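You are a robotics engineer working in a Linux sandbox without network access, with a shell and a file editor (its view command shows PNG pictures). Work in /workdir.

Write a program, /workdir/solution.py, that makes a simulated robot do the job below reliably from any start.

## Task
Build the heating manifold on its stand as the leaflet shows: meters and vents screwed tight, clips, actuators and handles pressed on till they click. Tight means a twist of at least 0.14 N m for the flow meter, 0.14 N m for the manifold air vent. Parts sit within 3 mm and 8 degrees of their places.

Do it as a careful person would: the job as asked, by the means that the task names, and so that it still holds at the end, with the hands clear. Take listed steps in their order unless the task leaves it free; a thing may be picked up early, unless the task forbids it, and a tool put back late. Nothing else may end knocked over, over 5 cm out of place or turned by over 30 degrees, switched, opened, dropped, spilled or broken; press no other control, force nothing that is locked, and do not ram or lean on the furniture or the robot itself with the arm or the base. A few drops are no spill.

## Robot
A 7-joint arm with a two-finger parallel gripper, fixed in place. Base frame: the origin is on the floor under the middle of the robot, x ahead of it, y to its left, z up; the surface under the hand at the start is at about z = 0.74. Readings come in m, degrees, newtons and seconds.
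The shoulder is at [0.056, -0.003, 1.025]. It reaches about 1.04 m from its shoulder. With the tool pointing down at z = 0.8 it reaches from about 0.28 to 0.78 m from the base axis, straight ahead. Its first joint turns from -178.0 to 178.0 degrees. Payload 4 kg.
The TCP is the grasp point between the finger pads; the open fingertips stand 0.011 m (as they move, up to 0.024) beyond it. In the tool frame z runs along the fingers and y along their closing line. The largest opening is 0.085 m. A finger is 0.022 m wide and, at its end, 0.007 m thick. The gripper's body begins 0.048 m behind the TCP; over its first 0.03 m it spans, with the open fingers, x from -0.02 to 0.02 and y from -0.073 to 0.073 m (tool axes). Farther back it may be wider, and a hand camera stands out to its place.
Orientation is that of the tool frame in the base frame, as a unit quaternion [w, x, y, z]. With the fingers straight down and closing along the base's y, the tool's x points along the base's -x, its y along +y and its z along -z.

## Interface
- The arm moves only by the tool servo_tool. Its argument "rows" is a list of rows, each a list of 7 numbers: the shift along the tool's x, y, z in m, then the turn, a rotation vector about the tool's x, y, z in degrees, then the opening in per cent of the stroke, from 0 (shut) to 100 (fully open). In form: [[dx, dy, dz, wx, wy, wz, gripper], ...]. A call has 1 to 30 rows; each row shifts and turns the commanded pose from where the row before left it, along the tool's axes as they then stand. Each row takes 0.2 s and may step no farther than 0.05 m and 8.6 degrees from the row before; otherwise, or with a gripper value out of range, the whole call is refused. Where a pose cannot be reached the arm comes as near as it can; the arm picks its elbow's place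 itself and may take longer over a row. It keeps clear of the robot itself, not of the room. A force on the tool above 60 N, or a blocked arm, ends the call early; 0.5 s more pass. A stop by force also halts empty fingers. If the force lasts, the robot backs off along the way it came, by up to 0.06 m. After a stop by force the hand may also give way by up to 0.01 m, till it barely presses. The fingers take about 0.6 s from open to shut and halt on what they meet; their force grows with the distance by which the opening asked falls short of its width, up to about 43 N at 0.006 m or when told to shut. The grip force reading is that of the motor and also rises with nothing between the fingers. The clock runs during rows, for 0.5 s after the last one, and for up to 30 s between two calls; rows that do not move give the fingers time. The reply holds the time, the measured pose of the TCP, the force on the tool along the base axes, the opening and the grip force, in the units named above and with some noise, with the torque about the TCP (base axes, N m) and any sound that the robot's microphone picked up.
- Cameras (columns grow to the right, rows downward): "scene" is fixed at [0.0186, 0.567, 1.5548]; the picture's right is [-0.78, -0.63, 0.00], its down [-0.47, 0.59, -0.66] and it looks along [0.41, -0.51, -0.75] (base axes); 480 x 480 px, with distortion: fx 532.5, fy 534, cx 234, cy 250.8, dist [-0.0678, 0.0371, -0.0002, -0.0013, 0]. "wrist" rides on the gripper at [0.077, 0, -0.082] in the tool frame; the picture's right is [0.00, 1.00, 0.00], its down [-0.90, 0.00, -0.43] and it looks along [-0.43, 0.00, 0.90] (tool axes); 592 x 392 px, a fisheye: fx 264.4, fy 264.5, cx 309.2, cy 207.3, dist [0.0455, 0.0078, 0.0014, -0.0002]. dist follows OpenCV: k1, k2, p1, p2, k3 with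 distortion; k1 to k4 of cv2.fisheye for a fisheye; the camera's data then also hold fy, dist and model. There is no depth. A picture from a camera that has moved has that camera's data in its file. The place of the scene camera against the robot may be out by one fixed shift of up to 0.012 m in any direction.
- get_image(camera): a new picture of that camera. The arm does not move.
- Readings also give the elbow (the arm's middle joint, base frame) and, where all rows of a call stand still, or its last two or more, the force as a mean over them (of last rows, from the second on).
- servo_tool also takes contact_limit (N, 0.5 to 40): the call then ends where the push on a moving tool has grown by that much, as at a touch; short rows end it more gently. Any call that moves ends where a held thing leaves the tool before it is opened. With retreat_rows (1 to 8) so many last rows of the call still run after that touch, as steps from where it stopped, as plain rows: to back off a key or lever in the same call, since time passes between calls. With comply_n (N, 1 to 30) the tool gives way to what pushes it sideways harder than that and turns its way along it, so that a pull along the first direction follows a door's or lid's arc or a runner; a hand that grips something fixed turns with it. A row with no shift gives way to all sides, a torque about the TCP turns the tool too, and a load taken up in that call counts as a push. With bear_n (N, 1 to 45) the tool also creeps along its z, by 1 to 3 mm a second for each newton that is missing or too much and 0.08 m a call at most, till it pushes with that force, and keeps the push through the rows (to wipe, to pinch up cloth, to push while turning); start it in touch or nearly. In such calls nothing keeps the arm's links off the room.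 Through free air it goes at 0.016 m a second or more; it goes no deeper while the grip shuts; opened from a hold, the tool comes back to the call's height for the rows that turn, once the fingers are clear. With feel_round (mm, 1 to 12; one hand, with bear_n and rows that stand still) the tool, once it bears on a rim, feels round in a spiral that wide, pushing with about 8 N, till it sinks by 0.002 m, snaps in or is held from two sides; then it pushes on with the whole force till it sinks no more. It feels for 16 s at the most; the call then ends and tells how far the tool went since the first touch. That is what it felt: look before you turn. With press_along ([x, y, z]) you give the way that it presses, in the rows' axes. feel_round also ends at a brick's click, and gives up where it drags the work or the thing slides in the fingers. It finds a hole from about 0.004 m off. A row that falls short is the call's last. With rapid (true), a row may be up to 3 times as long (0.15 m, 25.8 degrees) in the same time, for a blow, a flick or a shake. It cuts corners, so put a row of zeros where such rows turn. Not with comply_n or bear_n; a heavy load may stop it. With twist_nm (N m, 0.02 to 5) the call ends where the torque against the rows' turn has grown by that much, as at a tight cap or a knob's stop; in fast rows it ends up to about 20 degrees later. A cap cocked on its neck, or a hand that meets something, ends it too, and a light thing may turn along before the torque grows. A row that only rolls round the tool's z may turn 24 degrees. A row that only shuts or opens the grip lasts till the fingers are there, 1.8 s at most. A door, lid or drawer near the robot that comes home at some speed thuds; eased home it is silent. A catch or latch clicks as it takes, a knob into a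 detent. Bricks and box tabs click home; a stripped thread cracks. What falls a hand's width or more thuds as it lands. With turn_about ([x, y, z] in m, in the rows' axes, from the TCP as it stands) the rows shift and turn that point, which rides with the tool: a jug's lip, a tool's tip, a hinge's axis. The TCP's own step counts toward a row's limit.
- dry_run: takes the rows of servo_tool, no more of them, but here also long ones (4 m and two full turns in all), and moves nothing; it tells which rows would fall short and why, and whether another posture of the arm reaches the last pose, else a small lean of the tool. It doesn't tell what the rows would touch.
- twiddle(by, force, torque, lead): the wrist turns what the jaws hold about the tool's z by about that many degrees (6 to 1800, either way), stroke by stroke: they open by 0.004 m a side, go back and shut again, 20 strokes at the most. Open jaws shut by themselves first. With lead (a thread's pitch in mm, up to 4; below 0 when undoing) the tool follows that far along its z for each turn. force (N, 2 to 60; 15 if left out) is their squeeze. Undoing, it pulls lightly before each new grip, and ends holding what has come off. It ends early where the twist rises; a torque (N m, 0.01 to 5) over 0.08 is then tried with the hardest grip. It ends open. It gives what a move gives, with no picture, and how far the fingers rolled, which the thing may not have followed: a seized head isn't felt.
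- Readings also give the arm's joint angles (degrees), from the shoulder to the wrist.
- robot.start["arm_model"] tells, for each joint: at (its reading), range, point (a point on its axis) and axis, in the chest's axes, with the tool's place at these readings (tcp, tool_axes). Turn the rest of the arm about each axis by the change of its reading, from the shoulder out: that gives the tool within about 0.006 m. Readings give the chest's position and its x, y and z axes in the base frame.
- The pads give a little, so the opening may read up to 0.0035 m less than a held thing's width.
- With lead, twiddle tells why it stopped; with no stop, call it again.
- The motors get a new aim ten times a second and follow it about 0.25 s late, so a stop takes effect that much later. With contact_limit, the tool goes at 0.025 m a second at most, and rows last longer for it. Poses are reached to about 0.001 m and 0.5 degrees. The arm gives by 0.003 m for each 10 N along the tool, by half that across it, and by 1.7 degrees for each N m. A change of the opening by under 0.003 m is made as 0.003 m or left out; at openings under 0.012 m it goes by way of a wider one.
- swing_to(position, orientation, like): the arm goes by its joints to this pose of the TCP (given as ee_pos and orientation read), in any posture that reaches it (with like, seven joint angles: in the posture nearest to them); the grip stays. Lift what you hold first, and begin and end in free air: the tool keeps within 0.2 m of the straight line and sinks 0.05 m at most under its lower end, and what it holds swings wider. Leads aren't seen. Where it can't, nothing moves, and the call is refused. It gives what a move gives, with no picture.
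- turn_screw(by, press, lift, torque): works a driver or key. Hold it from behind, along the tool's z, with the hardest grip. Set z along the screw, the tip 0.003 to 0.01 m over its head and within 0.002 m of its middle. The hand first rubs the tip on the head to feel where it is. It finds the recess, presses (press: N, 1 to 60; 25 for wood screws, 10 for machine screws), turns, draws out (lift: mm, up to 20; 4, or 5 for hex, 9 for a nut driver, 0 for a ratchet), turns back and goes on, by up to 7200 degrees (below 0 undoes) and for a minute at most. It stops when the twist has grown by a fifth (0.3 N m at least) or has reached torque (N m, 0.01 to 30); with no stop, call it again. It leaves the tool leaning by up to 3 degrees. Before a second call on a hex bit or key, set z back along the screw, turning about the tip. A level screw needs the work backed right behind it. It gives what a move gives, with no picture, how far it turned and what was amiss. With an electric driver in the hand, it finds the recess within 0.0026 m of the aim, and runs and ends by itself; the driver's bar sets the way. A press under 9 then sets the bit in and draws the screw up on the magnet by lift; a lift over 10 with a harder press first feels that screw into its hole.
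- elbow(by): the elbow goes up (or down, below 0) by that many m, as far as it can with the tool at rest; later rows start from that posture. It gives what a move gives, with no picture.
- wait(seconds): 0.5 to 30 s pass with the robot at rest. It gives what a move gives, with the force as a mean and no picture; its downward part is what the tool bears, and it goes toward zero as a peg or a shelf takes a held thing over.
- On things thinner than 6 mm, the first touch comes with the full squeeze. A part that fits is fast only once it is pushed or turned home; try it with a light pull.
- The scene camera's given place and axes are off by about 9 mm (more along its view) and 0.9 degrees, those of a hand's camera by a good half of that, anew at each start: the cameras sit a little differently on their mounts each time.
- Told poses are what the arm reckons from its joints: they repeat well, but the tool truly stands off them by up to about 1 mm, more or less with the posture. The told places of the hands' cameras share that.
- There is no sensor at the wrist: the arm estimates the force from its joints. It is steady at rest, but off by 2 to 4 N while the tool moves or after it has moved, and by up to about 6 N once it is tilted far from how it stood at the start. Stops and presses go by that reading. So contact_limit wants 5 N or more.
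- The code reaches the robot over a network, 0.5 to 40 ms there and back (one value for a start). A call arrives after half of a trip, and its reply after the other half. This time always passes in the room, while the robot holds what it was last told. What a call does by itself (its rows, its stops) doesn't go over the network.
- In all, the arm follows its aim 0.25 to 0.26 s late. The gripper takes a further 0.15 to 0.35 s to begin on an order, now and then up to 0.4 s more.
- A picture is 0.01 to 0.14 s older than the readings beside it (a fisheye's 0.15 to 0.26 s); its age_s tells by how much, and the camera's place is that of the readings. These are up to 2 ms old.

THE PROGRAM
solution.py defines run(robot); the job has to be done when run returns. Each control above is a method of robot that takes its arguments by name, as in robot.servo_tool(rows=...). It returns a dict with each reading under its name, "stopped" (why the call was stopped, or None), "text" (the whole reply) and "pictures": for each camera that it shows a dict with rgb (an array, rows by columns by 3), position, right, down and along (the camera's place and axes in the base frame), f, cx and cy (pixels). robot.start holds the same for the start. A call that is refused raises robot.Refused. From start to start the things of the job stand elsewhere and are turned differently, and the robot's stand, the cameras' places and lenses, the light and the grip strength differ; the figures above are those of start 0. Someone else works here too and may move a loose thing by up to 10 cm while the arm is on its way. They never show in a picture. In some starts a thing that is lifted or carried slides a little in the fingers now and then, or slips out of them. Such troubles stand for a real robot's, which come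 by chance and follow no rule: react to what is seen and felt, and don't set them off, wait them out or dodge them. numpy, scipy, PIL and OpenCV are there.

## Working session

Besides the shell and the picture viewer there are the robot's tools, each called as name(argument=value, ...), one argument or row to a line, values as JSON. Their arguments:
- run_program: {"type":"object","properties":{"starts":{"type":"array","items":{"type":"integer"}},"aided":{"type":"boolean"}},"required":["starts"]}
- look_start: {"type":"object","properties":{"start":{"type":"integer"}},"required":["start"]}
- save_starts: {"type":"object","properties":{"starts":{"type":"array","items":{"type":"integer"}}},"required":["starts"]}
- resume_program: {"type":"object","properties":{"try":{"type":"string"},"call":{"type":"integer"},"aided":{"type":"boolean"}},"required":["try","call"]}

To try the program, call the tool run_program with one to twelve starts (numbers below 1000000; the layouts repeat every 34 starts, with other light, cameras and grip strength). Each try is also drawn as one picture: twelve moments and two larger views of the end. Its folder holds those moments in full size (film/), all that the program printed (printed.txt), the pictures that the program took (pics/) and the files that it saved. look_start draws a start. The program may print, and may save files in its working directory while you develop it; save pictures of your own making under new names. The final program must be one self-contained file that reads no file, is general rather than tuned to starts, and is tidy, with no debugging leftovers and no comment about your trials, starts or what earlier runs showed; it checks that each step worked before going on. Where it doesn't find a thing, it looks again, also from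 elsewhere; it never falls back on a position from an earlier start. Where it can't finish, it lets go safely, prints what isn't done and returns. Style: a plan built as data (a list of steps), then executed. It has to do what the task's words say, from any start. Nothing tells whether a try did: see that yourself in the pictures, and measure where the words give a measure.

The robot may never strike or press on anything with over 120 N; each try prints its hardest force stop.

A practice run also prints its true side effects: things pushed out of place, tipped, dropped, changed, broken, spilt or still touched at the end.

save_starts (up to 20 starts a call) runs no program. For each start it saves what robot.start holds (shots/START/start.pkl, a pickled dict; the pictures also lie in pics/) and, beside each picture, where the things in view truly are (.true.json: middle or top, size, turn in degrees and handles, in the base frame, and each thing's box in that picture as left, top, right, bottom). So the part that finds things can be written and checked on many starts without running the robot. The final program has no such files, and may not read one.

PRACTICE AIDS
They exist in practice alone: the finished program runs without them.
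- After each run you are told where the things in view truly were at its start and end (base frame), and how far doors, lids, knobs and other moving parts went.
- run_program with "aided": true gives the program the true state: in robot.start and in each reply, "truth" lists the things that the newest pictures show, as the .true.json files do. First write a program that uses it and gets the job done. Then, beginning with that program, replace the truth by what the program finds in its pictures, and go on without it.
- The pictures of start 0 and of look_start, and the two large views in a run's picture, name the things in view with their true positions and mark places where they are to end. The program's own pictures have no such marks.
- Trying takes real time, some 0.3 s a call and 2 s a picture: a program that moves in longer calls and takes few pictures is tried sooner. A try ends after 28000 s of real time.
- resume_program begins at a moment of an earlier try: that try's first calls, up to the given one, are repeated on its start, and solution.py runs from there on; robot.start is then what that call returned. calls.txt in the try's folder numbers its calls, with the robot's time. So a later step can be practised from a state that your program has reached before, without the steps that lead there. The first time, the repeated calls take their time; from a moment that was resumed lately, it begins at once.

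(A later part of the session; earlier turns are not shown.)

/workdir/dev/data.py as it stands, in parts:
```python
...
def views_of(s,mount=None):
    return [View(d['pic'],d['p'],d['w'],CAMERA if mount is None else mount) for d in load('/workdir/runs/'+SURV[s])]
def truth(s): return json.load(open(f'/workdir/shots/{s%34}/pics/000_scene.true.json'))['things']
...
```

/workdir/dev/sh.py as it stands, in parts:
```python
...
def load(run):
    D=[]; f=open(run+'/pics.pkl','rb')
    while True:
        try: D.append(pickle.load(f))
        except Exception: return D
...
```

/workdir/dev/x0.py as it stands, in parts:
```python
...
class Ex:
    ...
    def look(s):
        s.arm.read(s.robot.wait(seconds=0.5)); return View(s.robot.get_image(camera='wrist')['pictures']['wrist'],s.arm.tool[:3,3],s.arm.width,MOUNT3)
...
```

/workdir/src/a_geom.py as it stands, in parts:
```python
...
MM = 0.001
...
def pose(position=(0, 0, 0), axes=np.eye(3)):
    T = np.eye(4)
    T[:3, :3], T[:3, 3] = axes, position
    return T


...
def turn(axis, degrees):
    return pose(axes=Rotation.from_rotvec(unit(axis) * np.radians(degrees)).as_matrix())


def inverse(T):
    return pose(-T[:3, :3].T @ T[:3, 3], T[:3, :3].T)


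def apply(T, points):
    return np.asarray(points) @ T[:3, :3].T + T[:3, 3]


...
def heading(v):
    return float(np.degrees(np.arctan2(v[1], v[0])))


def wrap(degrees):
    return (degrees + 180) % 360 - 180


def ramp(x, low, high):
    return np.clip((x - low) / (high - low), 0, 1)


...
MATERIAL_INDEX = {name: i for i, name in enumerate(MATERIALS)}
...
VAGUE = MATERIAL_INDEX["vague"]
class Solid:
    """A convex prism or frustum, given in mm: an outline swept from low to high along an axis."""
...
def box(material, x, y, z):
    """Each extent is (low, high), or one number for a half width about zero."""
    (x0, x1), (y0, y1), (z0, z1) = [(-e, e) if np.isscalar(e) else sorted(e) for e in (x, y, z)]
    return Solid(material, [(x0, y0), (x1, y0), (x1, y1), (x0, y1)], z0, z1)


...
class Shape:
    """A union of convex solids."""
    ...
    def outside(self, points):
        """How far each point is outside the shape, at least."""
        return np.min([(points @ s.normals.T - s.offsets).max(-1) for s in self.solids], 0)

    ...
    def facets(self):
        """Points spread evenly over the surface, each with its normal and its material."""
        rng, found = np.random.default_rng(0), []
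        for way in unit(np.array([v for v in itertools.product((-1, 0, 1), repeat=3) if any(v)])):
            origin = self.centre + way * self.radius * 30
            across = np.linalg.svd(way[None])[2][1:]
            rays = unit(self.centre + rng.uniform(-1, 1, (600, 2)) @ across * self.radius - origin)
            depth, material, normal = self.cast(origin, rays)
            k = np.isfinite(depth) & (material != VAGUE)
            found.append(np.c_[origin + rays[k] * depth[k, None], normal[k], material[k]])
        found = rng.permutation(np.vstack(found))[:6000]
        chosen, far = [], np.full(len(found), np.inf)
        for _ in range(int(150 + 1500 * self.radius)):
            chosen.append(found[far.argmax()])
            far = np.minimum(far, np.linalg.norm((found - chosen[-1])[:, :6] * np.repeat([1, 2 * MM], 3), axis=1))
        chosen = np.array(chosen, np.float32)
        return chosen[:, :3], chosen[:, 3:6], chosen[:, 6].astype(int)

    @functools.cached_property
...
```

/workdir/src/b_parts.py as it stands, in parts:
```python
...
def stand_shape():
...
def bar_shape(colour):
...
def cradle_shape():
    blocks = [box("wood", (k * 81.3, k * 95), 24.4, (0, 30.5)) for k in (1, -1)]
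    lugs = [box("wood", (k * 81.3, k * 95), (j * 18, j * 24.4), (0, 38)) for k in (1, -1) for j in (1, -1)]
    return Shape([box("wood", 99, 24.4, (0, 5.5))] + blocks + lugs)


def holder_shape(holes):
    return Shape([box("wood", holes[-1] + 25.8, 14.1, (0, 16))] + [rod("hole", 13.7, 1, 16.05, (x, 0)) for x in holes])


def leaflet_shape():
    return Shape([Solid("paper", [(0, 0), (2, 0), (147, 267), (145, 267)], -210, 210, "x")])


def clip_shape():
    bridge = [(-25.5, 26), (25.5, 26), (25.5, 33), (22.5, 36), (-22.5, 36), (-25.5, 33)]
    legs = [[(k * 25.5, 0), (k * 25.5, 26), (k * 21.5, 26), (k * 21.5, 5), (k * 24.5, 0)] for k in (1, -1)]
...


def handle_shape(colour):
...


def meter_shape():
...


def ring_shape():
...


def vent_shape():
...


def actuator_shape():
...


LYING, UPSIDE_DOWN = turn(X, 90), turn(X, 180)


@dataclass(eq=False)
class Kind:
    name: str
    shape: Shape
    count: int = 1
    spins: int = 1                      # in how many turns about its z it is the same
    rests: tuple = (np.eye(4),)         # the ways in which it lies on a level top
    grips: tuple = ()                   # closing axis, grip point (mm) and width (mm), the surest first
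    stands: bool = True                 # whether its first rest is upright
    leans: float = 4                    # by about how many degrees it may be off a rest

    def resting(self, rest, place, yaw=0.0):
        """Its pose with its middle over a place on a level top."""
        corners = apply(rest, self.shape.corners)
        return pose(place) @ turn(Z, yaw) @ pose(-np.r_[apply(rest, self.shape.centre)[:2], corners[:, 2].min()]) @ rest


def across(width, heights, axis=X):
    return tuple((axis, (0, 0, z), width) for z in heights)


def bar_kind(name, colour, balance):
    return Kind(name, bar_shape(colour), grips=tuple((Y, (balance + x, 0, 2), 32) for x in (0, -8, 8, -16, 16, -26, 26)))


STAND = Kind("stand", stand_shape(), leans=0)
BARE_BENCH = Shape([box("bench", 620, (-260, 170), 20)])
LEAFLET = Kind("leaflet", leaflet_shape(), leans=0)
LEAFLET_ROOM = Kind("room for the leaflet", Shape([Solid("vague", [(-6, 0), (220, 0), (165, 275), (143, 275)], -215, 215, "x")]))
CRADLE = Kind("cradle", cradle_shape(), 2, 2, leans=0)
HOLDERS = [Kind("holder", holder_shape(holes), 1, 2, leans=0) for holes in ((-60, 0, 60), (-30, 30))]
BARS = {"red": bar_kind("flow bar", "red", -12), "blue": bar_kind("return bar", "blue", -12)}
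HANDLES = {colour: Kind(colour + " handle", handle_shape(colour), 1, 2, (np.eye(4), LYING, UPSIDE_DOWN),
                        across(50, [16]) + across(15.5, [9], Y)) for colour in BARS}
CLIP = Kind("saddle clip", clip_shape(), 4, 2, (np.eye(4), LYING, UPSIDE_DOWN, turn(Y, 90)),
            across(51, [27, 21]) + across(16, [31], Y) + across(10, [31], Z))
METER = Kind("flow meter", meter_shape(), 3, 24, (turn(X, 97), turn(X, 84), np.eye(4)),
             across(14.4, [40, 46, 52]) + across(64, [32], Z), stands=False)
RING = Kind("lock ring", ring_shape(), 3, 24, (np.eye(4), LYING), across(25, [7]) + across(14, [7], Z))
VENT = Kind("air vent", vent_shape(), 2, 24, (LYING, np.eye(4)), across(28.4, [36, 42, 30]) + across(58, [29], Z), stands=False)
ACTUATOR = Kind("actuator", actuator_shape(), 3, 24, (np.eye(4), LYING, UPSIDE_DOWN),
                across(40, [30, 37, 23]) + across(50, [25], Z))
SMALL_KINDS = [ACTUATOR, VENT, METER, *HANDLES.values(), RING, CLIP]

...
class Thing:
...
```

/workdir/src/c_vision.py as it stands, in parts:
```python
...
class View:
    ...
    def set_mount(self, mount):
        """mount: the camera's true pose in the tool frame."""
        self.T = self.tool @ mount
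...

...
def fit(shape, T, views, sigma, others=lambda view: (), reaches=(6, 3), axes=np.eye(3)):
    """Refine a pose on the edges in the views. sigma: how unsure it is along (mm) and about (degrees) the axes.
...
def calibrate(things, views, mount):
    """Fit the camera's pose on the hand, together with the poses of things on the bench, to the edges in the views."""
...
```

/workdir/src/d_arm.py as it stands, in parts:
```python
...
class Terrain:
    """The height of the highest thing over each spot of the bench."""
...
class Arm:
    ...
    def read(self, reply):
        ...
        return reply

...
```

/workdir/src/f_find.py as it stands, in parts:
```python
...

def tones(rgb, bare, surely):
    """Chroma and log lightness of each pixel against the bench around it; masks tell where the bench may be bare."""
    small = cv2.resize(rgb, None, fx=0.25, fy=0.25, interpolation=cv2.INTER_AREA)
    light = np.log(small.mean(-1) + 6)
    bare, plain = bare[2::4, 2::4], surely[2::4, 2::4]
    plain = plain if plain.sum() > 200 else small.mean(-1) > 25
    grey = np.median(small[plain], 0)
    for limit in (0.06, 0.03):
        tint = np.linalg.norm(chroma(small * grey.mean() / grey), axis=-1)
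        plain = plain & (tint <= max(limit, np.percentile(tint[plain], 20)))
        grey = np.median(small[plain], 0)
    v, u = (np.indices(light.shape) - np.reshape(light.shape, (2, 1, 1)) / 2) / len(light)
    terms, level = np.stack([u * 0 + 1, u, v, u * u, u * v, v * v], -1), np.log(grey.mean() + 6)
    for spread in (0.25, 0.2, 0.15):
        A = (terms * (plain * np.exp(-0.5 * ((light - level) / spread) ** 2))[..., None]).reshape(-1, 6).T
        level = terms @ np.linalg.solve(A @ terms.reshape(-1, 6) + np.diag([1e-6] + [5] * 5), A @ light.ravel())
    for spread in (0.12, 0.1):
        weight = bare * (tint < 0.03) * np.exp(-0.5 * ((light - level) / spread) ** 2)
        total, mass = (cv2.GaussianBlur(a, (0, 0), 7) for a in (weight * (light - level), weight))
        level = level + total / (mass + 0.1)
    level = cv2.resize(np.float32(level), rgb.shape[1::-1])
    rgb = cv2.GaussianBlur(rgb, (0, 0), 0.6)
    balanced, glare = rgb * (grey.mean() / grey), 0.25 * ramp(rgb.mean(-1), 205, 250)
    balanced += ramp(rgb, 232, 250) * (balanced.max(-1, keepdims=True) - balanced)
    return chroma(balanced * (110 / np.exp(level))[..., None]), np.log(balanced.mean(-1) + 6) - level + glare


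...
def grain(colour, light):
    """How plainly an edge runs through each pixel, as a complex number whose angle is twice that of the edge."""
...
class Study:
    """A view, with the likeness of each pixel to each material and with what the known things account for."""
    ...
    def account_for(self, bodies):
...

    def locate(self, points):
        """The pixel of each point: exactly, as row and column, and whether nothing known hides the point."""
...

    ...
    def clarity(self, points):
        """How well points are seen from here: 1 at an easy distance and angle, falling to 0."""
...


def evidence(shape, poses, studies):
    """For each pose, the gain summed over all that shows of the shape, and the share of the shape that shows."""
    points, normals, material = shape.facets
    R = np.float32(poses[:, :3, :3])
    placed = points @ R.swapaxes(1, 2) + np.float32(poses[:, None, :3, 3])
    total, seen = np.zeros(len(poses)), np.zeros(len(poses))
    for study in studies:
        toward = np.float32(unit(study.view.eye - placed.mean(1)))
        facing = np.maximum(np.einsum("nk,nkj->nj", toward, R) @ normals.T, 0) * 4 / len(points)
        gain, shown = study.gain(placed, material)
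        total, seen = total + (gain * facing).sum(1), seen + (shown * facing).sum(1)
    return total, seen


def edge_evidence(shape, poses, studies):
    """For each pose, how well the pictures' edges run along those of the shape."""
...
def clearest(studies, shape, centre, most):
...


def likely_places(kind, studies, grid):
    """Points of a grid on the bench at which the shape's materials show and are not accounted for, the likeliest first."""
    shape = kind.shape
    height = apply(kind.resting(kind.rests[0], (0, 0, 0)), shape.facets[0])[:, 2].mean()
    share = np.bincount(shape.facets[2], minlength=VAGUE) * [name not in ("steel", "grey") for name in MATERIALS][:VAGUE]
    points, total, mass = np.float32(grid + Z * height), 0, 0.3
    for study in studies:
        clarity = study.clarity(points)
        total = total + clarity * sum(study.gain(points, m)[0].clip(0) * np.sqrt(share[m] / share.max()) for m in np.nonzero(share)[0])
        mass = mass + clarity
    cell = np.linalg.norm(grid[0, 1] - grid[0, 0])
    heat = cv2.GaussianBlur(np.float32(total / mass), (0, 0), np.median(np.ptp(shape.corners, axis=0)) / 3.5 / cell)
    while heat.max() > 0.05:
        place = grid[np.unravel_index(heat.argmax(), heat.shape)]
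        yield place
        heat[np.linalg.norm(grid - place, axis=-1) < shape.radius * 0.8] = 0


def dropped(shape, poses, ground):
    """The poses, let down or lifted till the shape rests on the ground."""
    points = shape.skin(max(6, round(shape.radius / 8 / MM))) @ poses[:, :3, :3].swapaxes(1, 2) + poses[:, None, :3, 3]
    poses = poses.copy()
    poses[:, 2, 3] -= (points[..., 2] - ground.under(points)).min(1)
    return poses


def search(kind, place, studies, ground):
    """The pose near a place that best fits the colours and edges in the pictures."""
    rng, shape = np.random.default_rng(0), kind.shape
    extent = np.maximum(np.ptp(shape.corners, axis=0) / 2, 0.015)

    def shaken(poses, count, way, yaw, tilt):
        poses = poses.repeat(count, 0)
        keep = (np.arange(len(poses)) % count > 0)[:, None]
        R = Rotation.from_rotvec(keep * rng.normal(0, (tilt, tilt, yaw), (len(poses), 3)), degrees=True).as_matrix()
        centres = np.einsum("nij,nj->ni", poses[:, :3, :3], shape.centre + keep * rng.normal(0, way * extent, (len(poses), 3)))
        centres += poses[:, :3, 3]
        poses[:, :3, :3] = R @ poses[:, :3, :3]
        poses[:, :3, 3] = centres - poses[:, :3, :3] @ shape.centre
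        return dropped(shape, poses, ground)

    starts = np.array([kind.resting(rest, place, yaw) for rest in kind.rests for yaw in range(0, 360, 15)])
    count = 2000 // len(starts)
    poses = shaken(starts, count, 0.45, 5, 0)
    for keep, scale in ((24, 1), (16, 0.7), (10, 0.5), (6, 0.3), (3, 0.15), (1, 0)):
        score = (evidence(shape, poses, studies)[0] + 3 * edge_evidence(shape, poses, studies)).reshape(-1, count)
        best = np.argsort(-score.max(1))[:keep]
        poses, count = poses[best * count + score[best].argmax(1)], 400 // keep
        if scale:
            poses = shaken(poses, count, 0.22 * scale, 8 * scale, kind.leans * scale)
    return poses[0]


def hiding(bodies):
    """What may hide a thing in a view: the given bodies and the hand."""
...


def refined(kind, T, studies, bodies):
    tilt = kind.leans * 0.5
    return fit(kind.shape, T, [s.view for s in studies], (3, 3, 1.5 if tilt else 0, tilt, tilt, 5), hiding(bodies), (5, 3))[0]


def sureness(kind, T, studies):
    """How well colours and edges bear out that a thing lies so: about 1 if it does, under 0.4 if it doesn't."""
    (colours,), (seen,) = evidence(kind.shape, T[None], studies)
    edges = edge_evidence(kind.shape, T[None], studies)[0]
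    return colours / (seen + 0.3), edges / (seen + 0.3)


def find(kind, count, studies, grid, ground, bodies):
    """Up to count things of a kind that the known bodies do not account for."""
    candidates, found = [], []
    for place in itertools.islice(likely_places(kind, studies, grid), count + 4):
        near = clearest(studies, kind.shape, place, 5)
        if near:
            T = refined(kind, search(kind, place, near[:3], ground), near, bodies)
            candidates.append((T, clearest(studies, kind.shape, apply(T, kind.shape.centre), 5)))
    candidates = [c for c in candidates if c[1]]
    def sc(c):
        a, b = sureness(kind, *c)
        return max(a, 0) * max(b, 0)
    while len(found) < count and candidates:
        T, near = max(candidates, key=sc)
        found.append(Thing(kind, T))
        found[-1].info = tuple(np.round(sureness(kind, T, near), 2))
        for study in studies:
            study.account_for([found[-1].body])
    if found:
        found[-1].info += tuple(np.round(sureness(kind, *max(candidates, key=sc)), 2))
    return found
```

View /workdir/tmp/m.png

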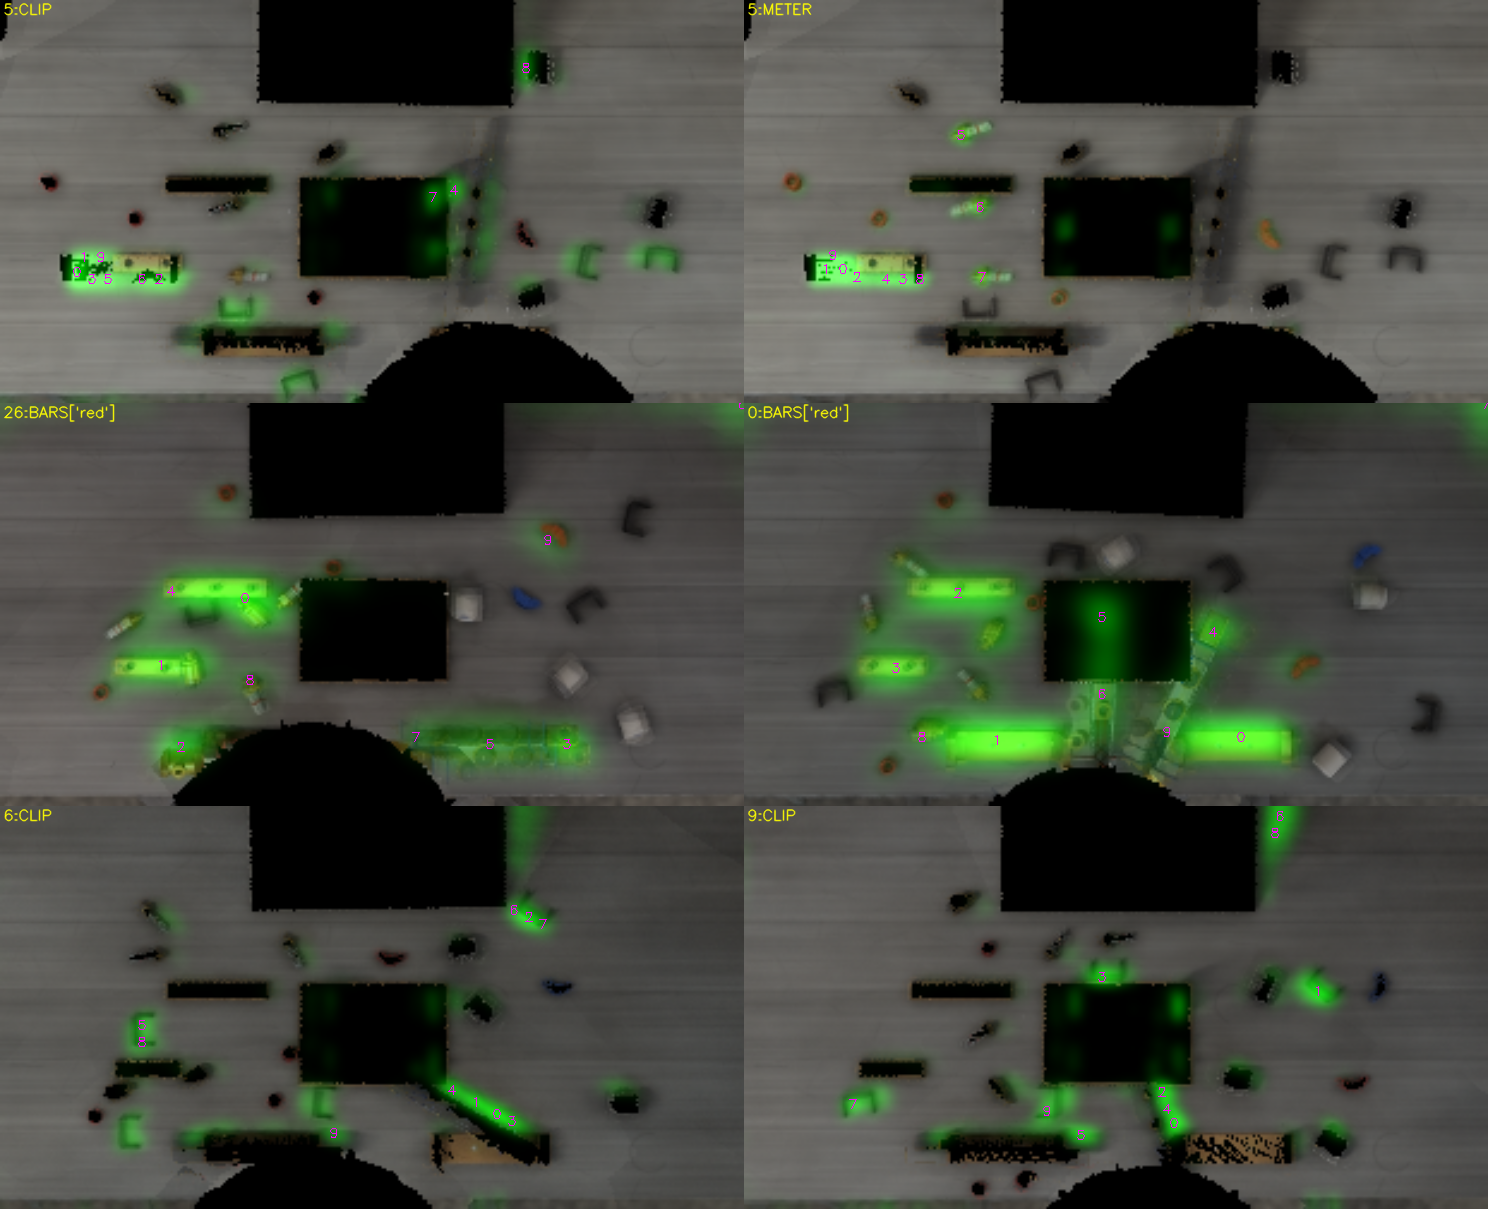

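```bash
cd /workdir && python3 - <<'E'
p='/workdir/src/a_geom.py'; s=open(p).read()
s=s.replace('''        """Points spread evenly over the surface, each with its normal and its material."""''','''        """Points spread evenly over the surface, with normals and materials; rare materials have longer normals."""''')
s=s.replace('''        return chosen[:, :3], chosen[:, 3:6], chosen[:, 6].astype(int)
''','''        material = chosen[:, 6].astype(int)
        weight = np.float32(np.maximum(np.bincount(material) / len(chosen), 0.06)[material, None] ** -0.5)
        return chosen[:, :3], chosen[:, 3:6] * weight * 4 / weight.sum(), material
''')
open(p,'w').write(s)
p='/workdir/src/b_parts.py'; s=open(p).read()
old=s[s.index("@dataclass(eq=False)\nclass Kind"):s.index("@dataclass(eq=False)\nclass Thing")]
new='''@dataclass(eq=False)
class Kind:
    name: str
    shape: Shape
    colours: tuple = ()                 # the materials by which it catches the eye
    plain: float = 1                    # how plainly it shows in a clear picture
    count: int = 1
    spins: int = 1                      # in how many turns about its z it is the same
    rests: tuple = (UPRIGHT,)           # the ways in which it lies on a level top; it is put down in the first
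    grips: tuple = ()                   # closing axis, grip point (mm) and width (mm), the surest first

    @property
    def stands(self):
        return self.rests[0] is UPRIGHT

    def resting(self, rest, place, yaw=0.0):
        """Its pose with its middle over a place on a level top."""
        corners = apply(rest, self.shape.corners)
        return pose(place) @ turn(Z, yaw) @ pose(-np.r_[apply(rest, self.shape.centre)[:2], corners[:, 2].min()]) @ rest


def across(width, heights, axis=X):
    return tuple((axis, (0, 0, z), width) for z in heights)


BARE_BENCH = Shape([box("bench", 620, (-260, 170), 20)])
STAND = Kind("stand", stand_shape(), ("wood",))
LEAFLET = Kind("leaflet", leaflet_shape(), ("paper",), 0.8)
LEAFLET_ROOM = Kind("leaflet", Shape([Solid("vague", [(-6, 0), (220, 0), (165, 275), (143, 275)], -215, 215, "x")]))
CRADLE = Kind("cradle", cradle_shape(), ("wood",), 0.4, 2, 2)
HOLDERS = [Kind("holder", holder_shape(holes), ("wood",), 2.4, 1, 2) for holes in ((-60, 0, 60), (-30, 30))]
BARS = {colour: Kind(name, bar_shape(colour), (colour, "brass"), 0.7,
                     grips=tuple((Y, (x - 12, 0, 2), 32) for x in (0, -8, 8, -16, 16, -26, 26)))
        for colour, name in (("blue", "return bar"), ("red", "flow bar"))}
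HANDLES = {colour: Kind(colour + " handle", handle_shape(colour), (colour,), 1.6, 1, 2, (UPRIGHT, LYING, UPSIDE_DOWN),
                        across(50, [16]) + across(15.5, [9], Y)) for colour in BARS}
CLIP = Kind("saddle clip", clip_shape(), ("black",), 1.1, 4, 2, (UPRIGHT, LYING, UPSIDE_DOWN, turn(Y, 90)),
            across(51, [27, 21]) + across(16, [31], Y) + across(10, [31], Z))
METER = Kind("flow meter", meter_shape(), ("brass", "white"), 0.65, 3, 24, (turn(X, 97), turn(X, 84), UPRIGHT),
             across(14.4, [40, 46, 52]) + across(64, [32], Z))
RING = Kind("lock ring", ring_shape(), ("red",), 2.5, 3, 24, (UPRIGHT, LYING), across(25, [7]) + across(14, [7], Z))
VENT = Kind("air vent", vent_shape(), ("brass",), 1.1, 2, 24, (LYING, UPRIGHT),
            across(28.4, [36, 42, 30]) + across(58, [29], Z))
ACTUATOR = Kind("actuator", actuator_shape(), ("white",), 1.0, 3, 24, (UPRIGHT, LYING, UPSIDE_DOWN),
                across(40, [30, 37, 23]) + across(50, [25], Z))
FITTINGS = [HOLDERS[0], CRADLE, HOLDERS[1]]
SMALL_PARTS = [ACTUATOR, VENT, METER, *HANDLES.values(), RING, CLIP]


'''
s=s.replace(old,new).replace("LYING, UPSIDE_DOWN = turn(X, 90), turn(X, 180)","UPRIGHT, LYING, UPSIDE_DOWN = np.eye(4), turn(X, 90), turn(X, 180)")
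open(p,'w').write(s)
p='/workdir/src/f_find.py'; s=open(p).read()
s=s.replace(" @ normals.T, 0) * 4 / len(points)"," @ normals.T, 0)")
old=s[s.index("def likely_places("):s.index("def dropped(")]
new='''def likely_places(kind, studies, grid):
    """Points of a grid on the bench at which the kind's colours show and are not accounted for, the likeliest first."""
    shape = kind.shape
    points = np.float32(grid + Z * apply(kind.resting(kind.rests[0], (0, 0, 0)), shape.facets[0])[:, 2].mean())
    materials, total, mass = [MATERIAL_INDEX[name] for name in kind.colours], 0, 0.3
    for study in studies:
        clarity, (_, y, x, _) = study.clarity(points)[..., None], study.locate(points)
        looks = study.likeness[y, x]
        plain = ramp(looks[..., materials] - looks[..., VAGUE:], -1.5, -0.5) * ramp(looks[..., materials] - study.known[y, x, None], 0.3, 2)
        total, mass = total + clarity * plain * (0.1 + np.abs(study.grain[y, x, None])), mass + clarity
    cell = np.linalg.norm(grid[0, 1] - grid[0, 0])
    heat = np.atleast_3d(cv2.GaussianBlur(np.float32(total / mass), (0, 0), shape.radius / 2.5 / cell)).prod(-1) ** (1 / len(materials))
    while heat.max() > 0.004:
        place = grid[np.unravel_index(heat.argmax(), heat.shape)]
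        yield place
        heat[np.linalg.norm(grid - place, axis=-1) < min(shape.radius * 1.2, 0.07)] = 0


'''
s=s.replace(old,new)
s=s.replace("extent = np.maximum(np.ptp(shape.corners, axis=0) / 2, 0.015)","extent = np.maximum(np.ptp(shape.corners, axis=0) / 2, max(0.015, shape.radius / 4))")
s=s.replace("kind.leans * scale","4 * scale * bool(kind.grips)")
old=s[s.index("def refined("):]
new='''def refined(kind, T, studies, bodies):
    sigma = (3, 3, 1.5, 2, 2, 5) if kind.grips else (3, 3, 0, 0, 0, 5)
    return fit(kind.shape, T, [s.view for s in studies], sigma, hiding(bodies), (5, 3))[0]


def sureness(kind, T, studies):
    """How well colours and edges bear out that a thing lies so: about 1 if it does, under SURE if it doesn't."""
    (colours,), (seen,) = evidence(kind.shape, T[None], studies)
    edges = edge_evidence(kind.shape, T[None], studies)
    return float(max(colours, 0) * np.max(edges, initial=0) / (seen + 0.25) ** 2 / kind.plain)


def find(kind, count, studies, grid, ground, bodies):
    """Up to count things of a kind that the known bodies do not account for, and places that call for a closer look."""
    good, doubtful = [], []
    for tried, place in enumerate(itertools.islice(likely_places(kind, studies, grid), count + 10)):
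        if len(good) >= count and tried > count + 1:
            break
        near = clearest(studies, kind.shape, place, 3)
        if near and not any(kind.shape.outside(apply(inverse(thing.T), place + Z * 0.01)) < 0.012 for _, thing in good):
            T = search(kind, place, near, ground)
            near = clearest(studies, kind.shape, apply(T, kind.shape.centre), 5) or near
            thing = Thing(kind, refined(kind, T, near, bodies))
            sure = sureness(kind, thing.T, near)
            thing.info = (sure,)
            if sure < SURE:
                doubtful.append((sure, thing))
            elif not any(sure <= other_sure and overlap(thing, other) for other_sure, other in good):
                good = [(s, other) for s, other in good if not overlap(thing, other)] + [(sure, thing)]
    good, doubtful = (sorted(found, key=lambda pair: -pair[0]) for found in (good, doubtful))
    return [thing for _, thing in good[:count]], [thing for _, thing in good[count:] + doubtful]


def overlap(one, other):
    inside = other.kind.shape.outside(apply(inverse(other.T) @ one.T, one.kind.shape.facets[0])) < 2 * MM
    return inside.mean() > 0.2 or np.linalg.norm(one.centre - other.centre) < 0.012
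'''
s=s.replace(old,new).replace("def tones(","SURE = 0.42\n\n\ndef tones(")
open(p,'w').write(s)
E
sed -i 's/SMALL_KINDS/SMALL_PARTS/' dev/t*.py
cat > dev/t3.py <<'E'
from dev.data import *
def grid_of(T,x,y,step):
    g=np.stack(np.meshgrid(np.arange(*x,step),np.arange(*y,step),[0],indexing='ij'),-1)[:,:,0]; return apply(T,g)
ST=pickle.load(open('tmp/stands.pkl','rb')); NAME={'flow bar':'flow bar','return bar':'return bar','lock ring':'red lock ring','saddle clip':'saddle clip','flow meter':'flow meter','actuator':'valve actuator','air vent':'manifold air vent'}
def one(s):
    T,m=ST[s]; V=views_of(s,m); t=time.time()
    if T[:2,1]@T[:2,3]<0: T=T@turn(Z,180)
    th=Thing(STAND,T); m,q=calibrate([th],[st.view for st in clearest([Study(v,[]) for v in V],STAND.shape,th.centre,9)],m)
    for v in V: v.set_mount(m)
    things=[th]; S=[Study(v,[th.body],th.T) for v in V]; tr=truth(s); out='== %d st %.2f %.2f'%(s,*[sureness(STAND,x,clearest([Study(v,[]) for v in V],STAND.shape,th.centre,5)) for x in (th.T,th.T@turn(Z,180))])
    for kind in [LEAFLET,*BARS.values(),*FITTINGS,*SMALL_PARTS]:
        g=grid_of(th.T,(-.62,.62),(-.29,.34),0.004)
        ground=Terrain([x.body for x in things if x.kind in (STAND,CRADLE,*HOLDERS)] if kind.grips else [])
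        F,D=find(kind,kind.count,S,g,ground,[x.body for x in things]); things+=F; out+=' '+kind.name[-4:]+':'
        for st in S: st.account_for([f.body for f in F])
        for f in F+D[:1]:
            c=[x for x in tr if x['name']==NAME.get(kind.name)]
            if c:
                x=min(c,key=lambda x:np.linalg.norm(f.centre-x['centre'])); e='%.0f'%(np.linalg.norm(f.centre-x['centre'])*1000)
                if 'bar' in kind.name: e+='/%d'%wrap(heading(f.T[:3,0])-x['yaw'])
            elif kind.grips: e='-'
            else: L=inverse(th.T)@f.T; e='%d,%d'%tuple(L[:2,3]*1000)
            out+=' %s(%d)'%(e,f.info[0]*100) if f in F else ' [%d]'%(f.info[0]*100)
        out+='!'*(kind.count-len(F))
        if kind is LEAFLET and F:
            things[-1]=Thing(LEAFLET_ROOM,F[0].T)
            S=[Study(v,[x.body for x in things],th.T) for v in V]
        if kind is HOLDERS[1]: out+='\n   '
    pickle.dump((m,[(x.kind.name,x.kind.shape.radius,x.T,getattr(x,'info',(1,1))) for x in things]),open('tmp/found%d.pkl'%s,'wb'))
    return out+' t=%.0f'%(time.time()-t)
if __name__=='__main__':
    import multiprocessing as mp
    for o in mp.Pool(2).imap(one,[int(a) for a in sys.argv[1:]] or list(SURV)): print(o)
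E
export OMP_NUM_THREADS=1 OPENBLAS_NUM_THREADS=1; python3 -m dev.t3 0 5 6 9 23 26 32 21 | cut -c1-400
```

```text
== 0 st 0.40 0.21 flet: -3,197(138) [22]  bar: 2/0(71)  bar: 3/0(105) lder: -259,70(94) [43] adle: -185,-189(407) 194,-189(400) [0] lder: -374,-59(93)
    ator: 3(137) 2(80) 2(55) [0] vent: 2(118) 189(94) [4] eter: 3(111) 2(102) 2(90) [0] ndle: -(95) ndle: -(95) [24] ring: 3(121) 2(116) 2(102) clip: 3(124) 2(117) 2(112) 2(110) t=37
== 5 st 0.65 0.35 flet: 20,204(122)  bar: 1/0(82)  bar: 2/0(102) lder: -260,70(82) [10] adle: -185,-189(211) [0]! lder: -375,-60(64) [0]
    ator: 1(150) 1(89) 1(67) [0] vent: 285(103) 1(78) [0] eter: 1(113) 1(81) 1(81) [0] ndle: [0]! ndle: -(96) [15] ring: 1(116) 1(112) 0(105) clip: 1(94) 1(83) 1(70) 1(53) [10] t=46
== 6 st 0.48 0.20 flet: 8,208(104)  bar: 3/0(63)  bar: 3/0(132) lder: -259,70(94) [44] adle: 194,-189(352) [5]! lder: -374,-59(91) [8]
    ator: 2(118) 2(88) 2(72) [0] vent: 2(98) 128(92) [0] eter: 3(109) 2(96) 2(74) [0] ndle: -(108) ndle: -(110) [25] ring: 2(109) 2(104) 1(97) clip: 2(128) 2(99) 3(68) 278(65) [53] t=42
== 9 st 0.37 0.16 flet: 18,203(128)  bar: 1/0(43) [40]  bar: 2/0(110) lder: -259,70(95) [43] adle: 195,-189(400) -184,-189(168) [0] lder: -374,-59(94)
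    ator: 1(111) 1(92) 0(52) [0] vent: 318(90) 1(65) [0] eter: 1(112) 1(97) 0(96) [0] ndle: -(98) ndle: -(103) [19] ring: 1(126) 1(110) 0(105) clip: 1(138) 1(83) 1(75) 0(57) [13] t=43
== 23 st 0.68 0.42 flet: 0,212(123)  bar: 3/0(45)  bar: 3/0(129) lder: -259,70(95) [12] adle: -184,-189(224) [0]! lder: -374,-59(63) [4]
    ator: 5(165) 4(124) 3(87) vent: 5(101) 127(91) [0] eter: 4(100) 4(76) 5(51) [0] ndle: -(99) ndle: -(103) [9] ring: 5(124) 4(120) 4(117) clip: 5(135) 6(116) 4(88) 2(63) [15] t=40
== 26 st 0.62 0.36 flet: 7,191(140) [42]  bar: 2/0(54)  bar: [29]! lder: -259,70(95) [22] adle: 194,-189(174) -184,-190(75) [0] lder: -375,-60(78)
    ator: 2(146) 1(141) 1(99) [0] vent: 2(97) 138(75) [14] eter: 1(140) 1(118) 2(113) [13] ndle: -(110) ndle: -(106) [13] ring: 2(126) 2(109) 1(90) clip: 1(125) 2(113) 1(95) [29]! t=47
== 32 st 0.66 0.37 flet: 24,193(155) [35]  bar: 3/0(49)  bar: 3/0(117) lder: -260,70(96) [13] adle: 195,-189(233) -184,-189(71) [0] lder: -374,-59(94) [0]
    ator: 5(128) 3(128) 3(103) vent: 367(94) 3(77) [0] eter: 3(83) 2(80) [0]! ndle: -(86) ndle: -(93) [19] ring: 4(127) 3(124) 2(122) clip: 3(108) 4(101) 3(98) 2(76) t=35
== 21 st 0.62 0.31 flet: [0]!  bar: 2/0(68) [7]  bar: 2/0(112) [26] lder: -259,70(46) [25] adle: -184,-189(391) 194,-189(347) lder: [34]!
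    ator: 1(94) 1(54) [0]! vent: 335(71) 2(70) [34] eter: 3(62) 2(42) 1(42) [39] ndle: -(98) ndle: -(85) [19] ring: 2(116) 2(108) 1(105) clip: 2(112) 2(104) 2(93) 2(46) [15] t=49
```

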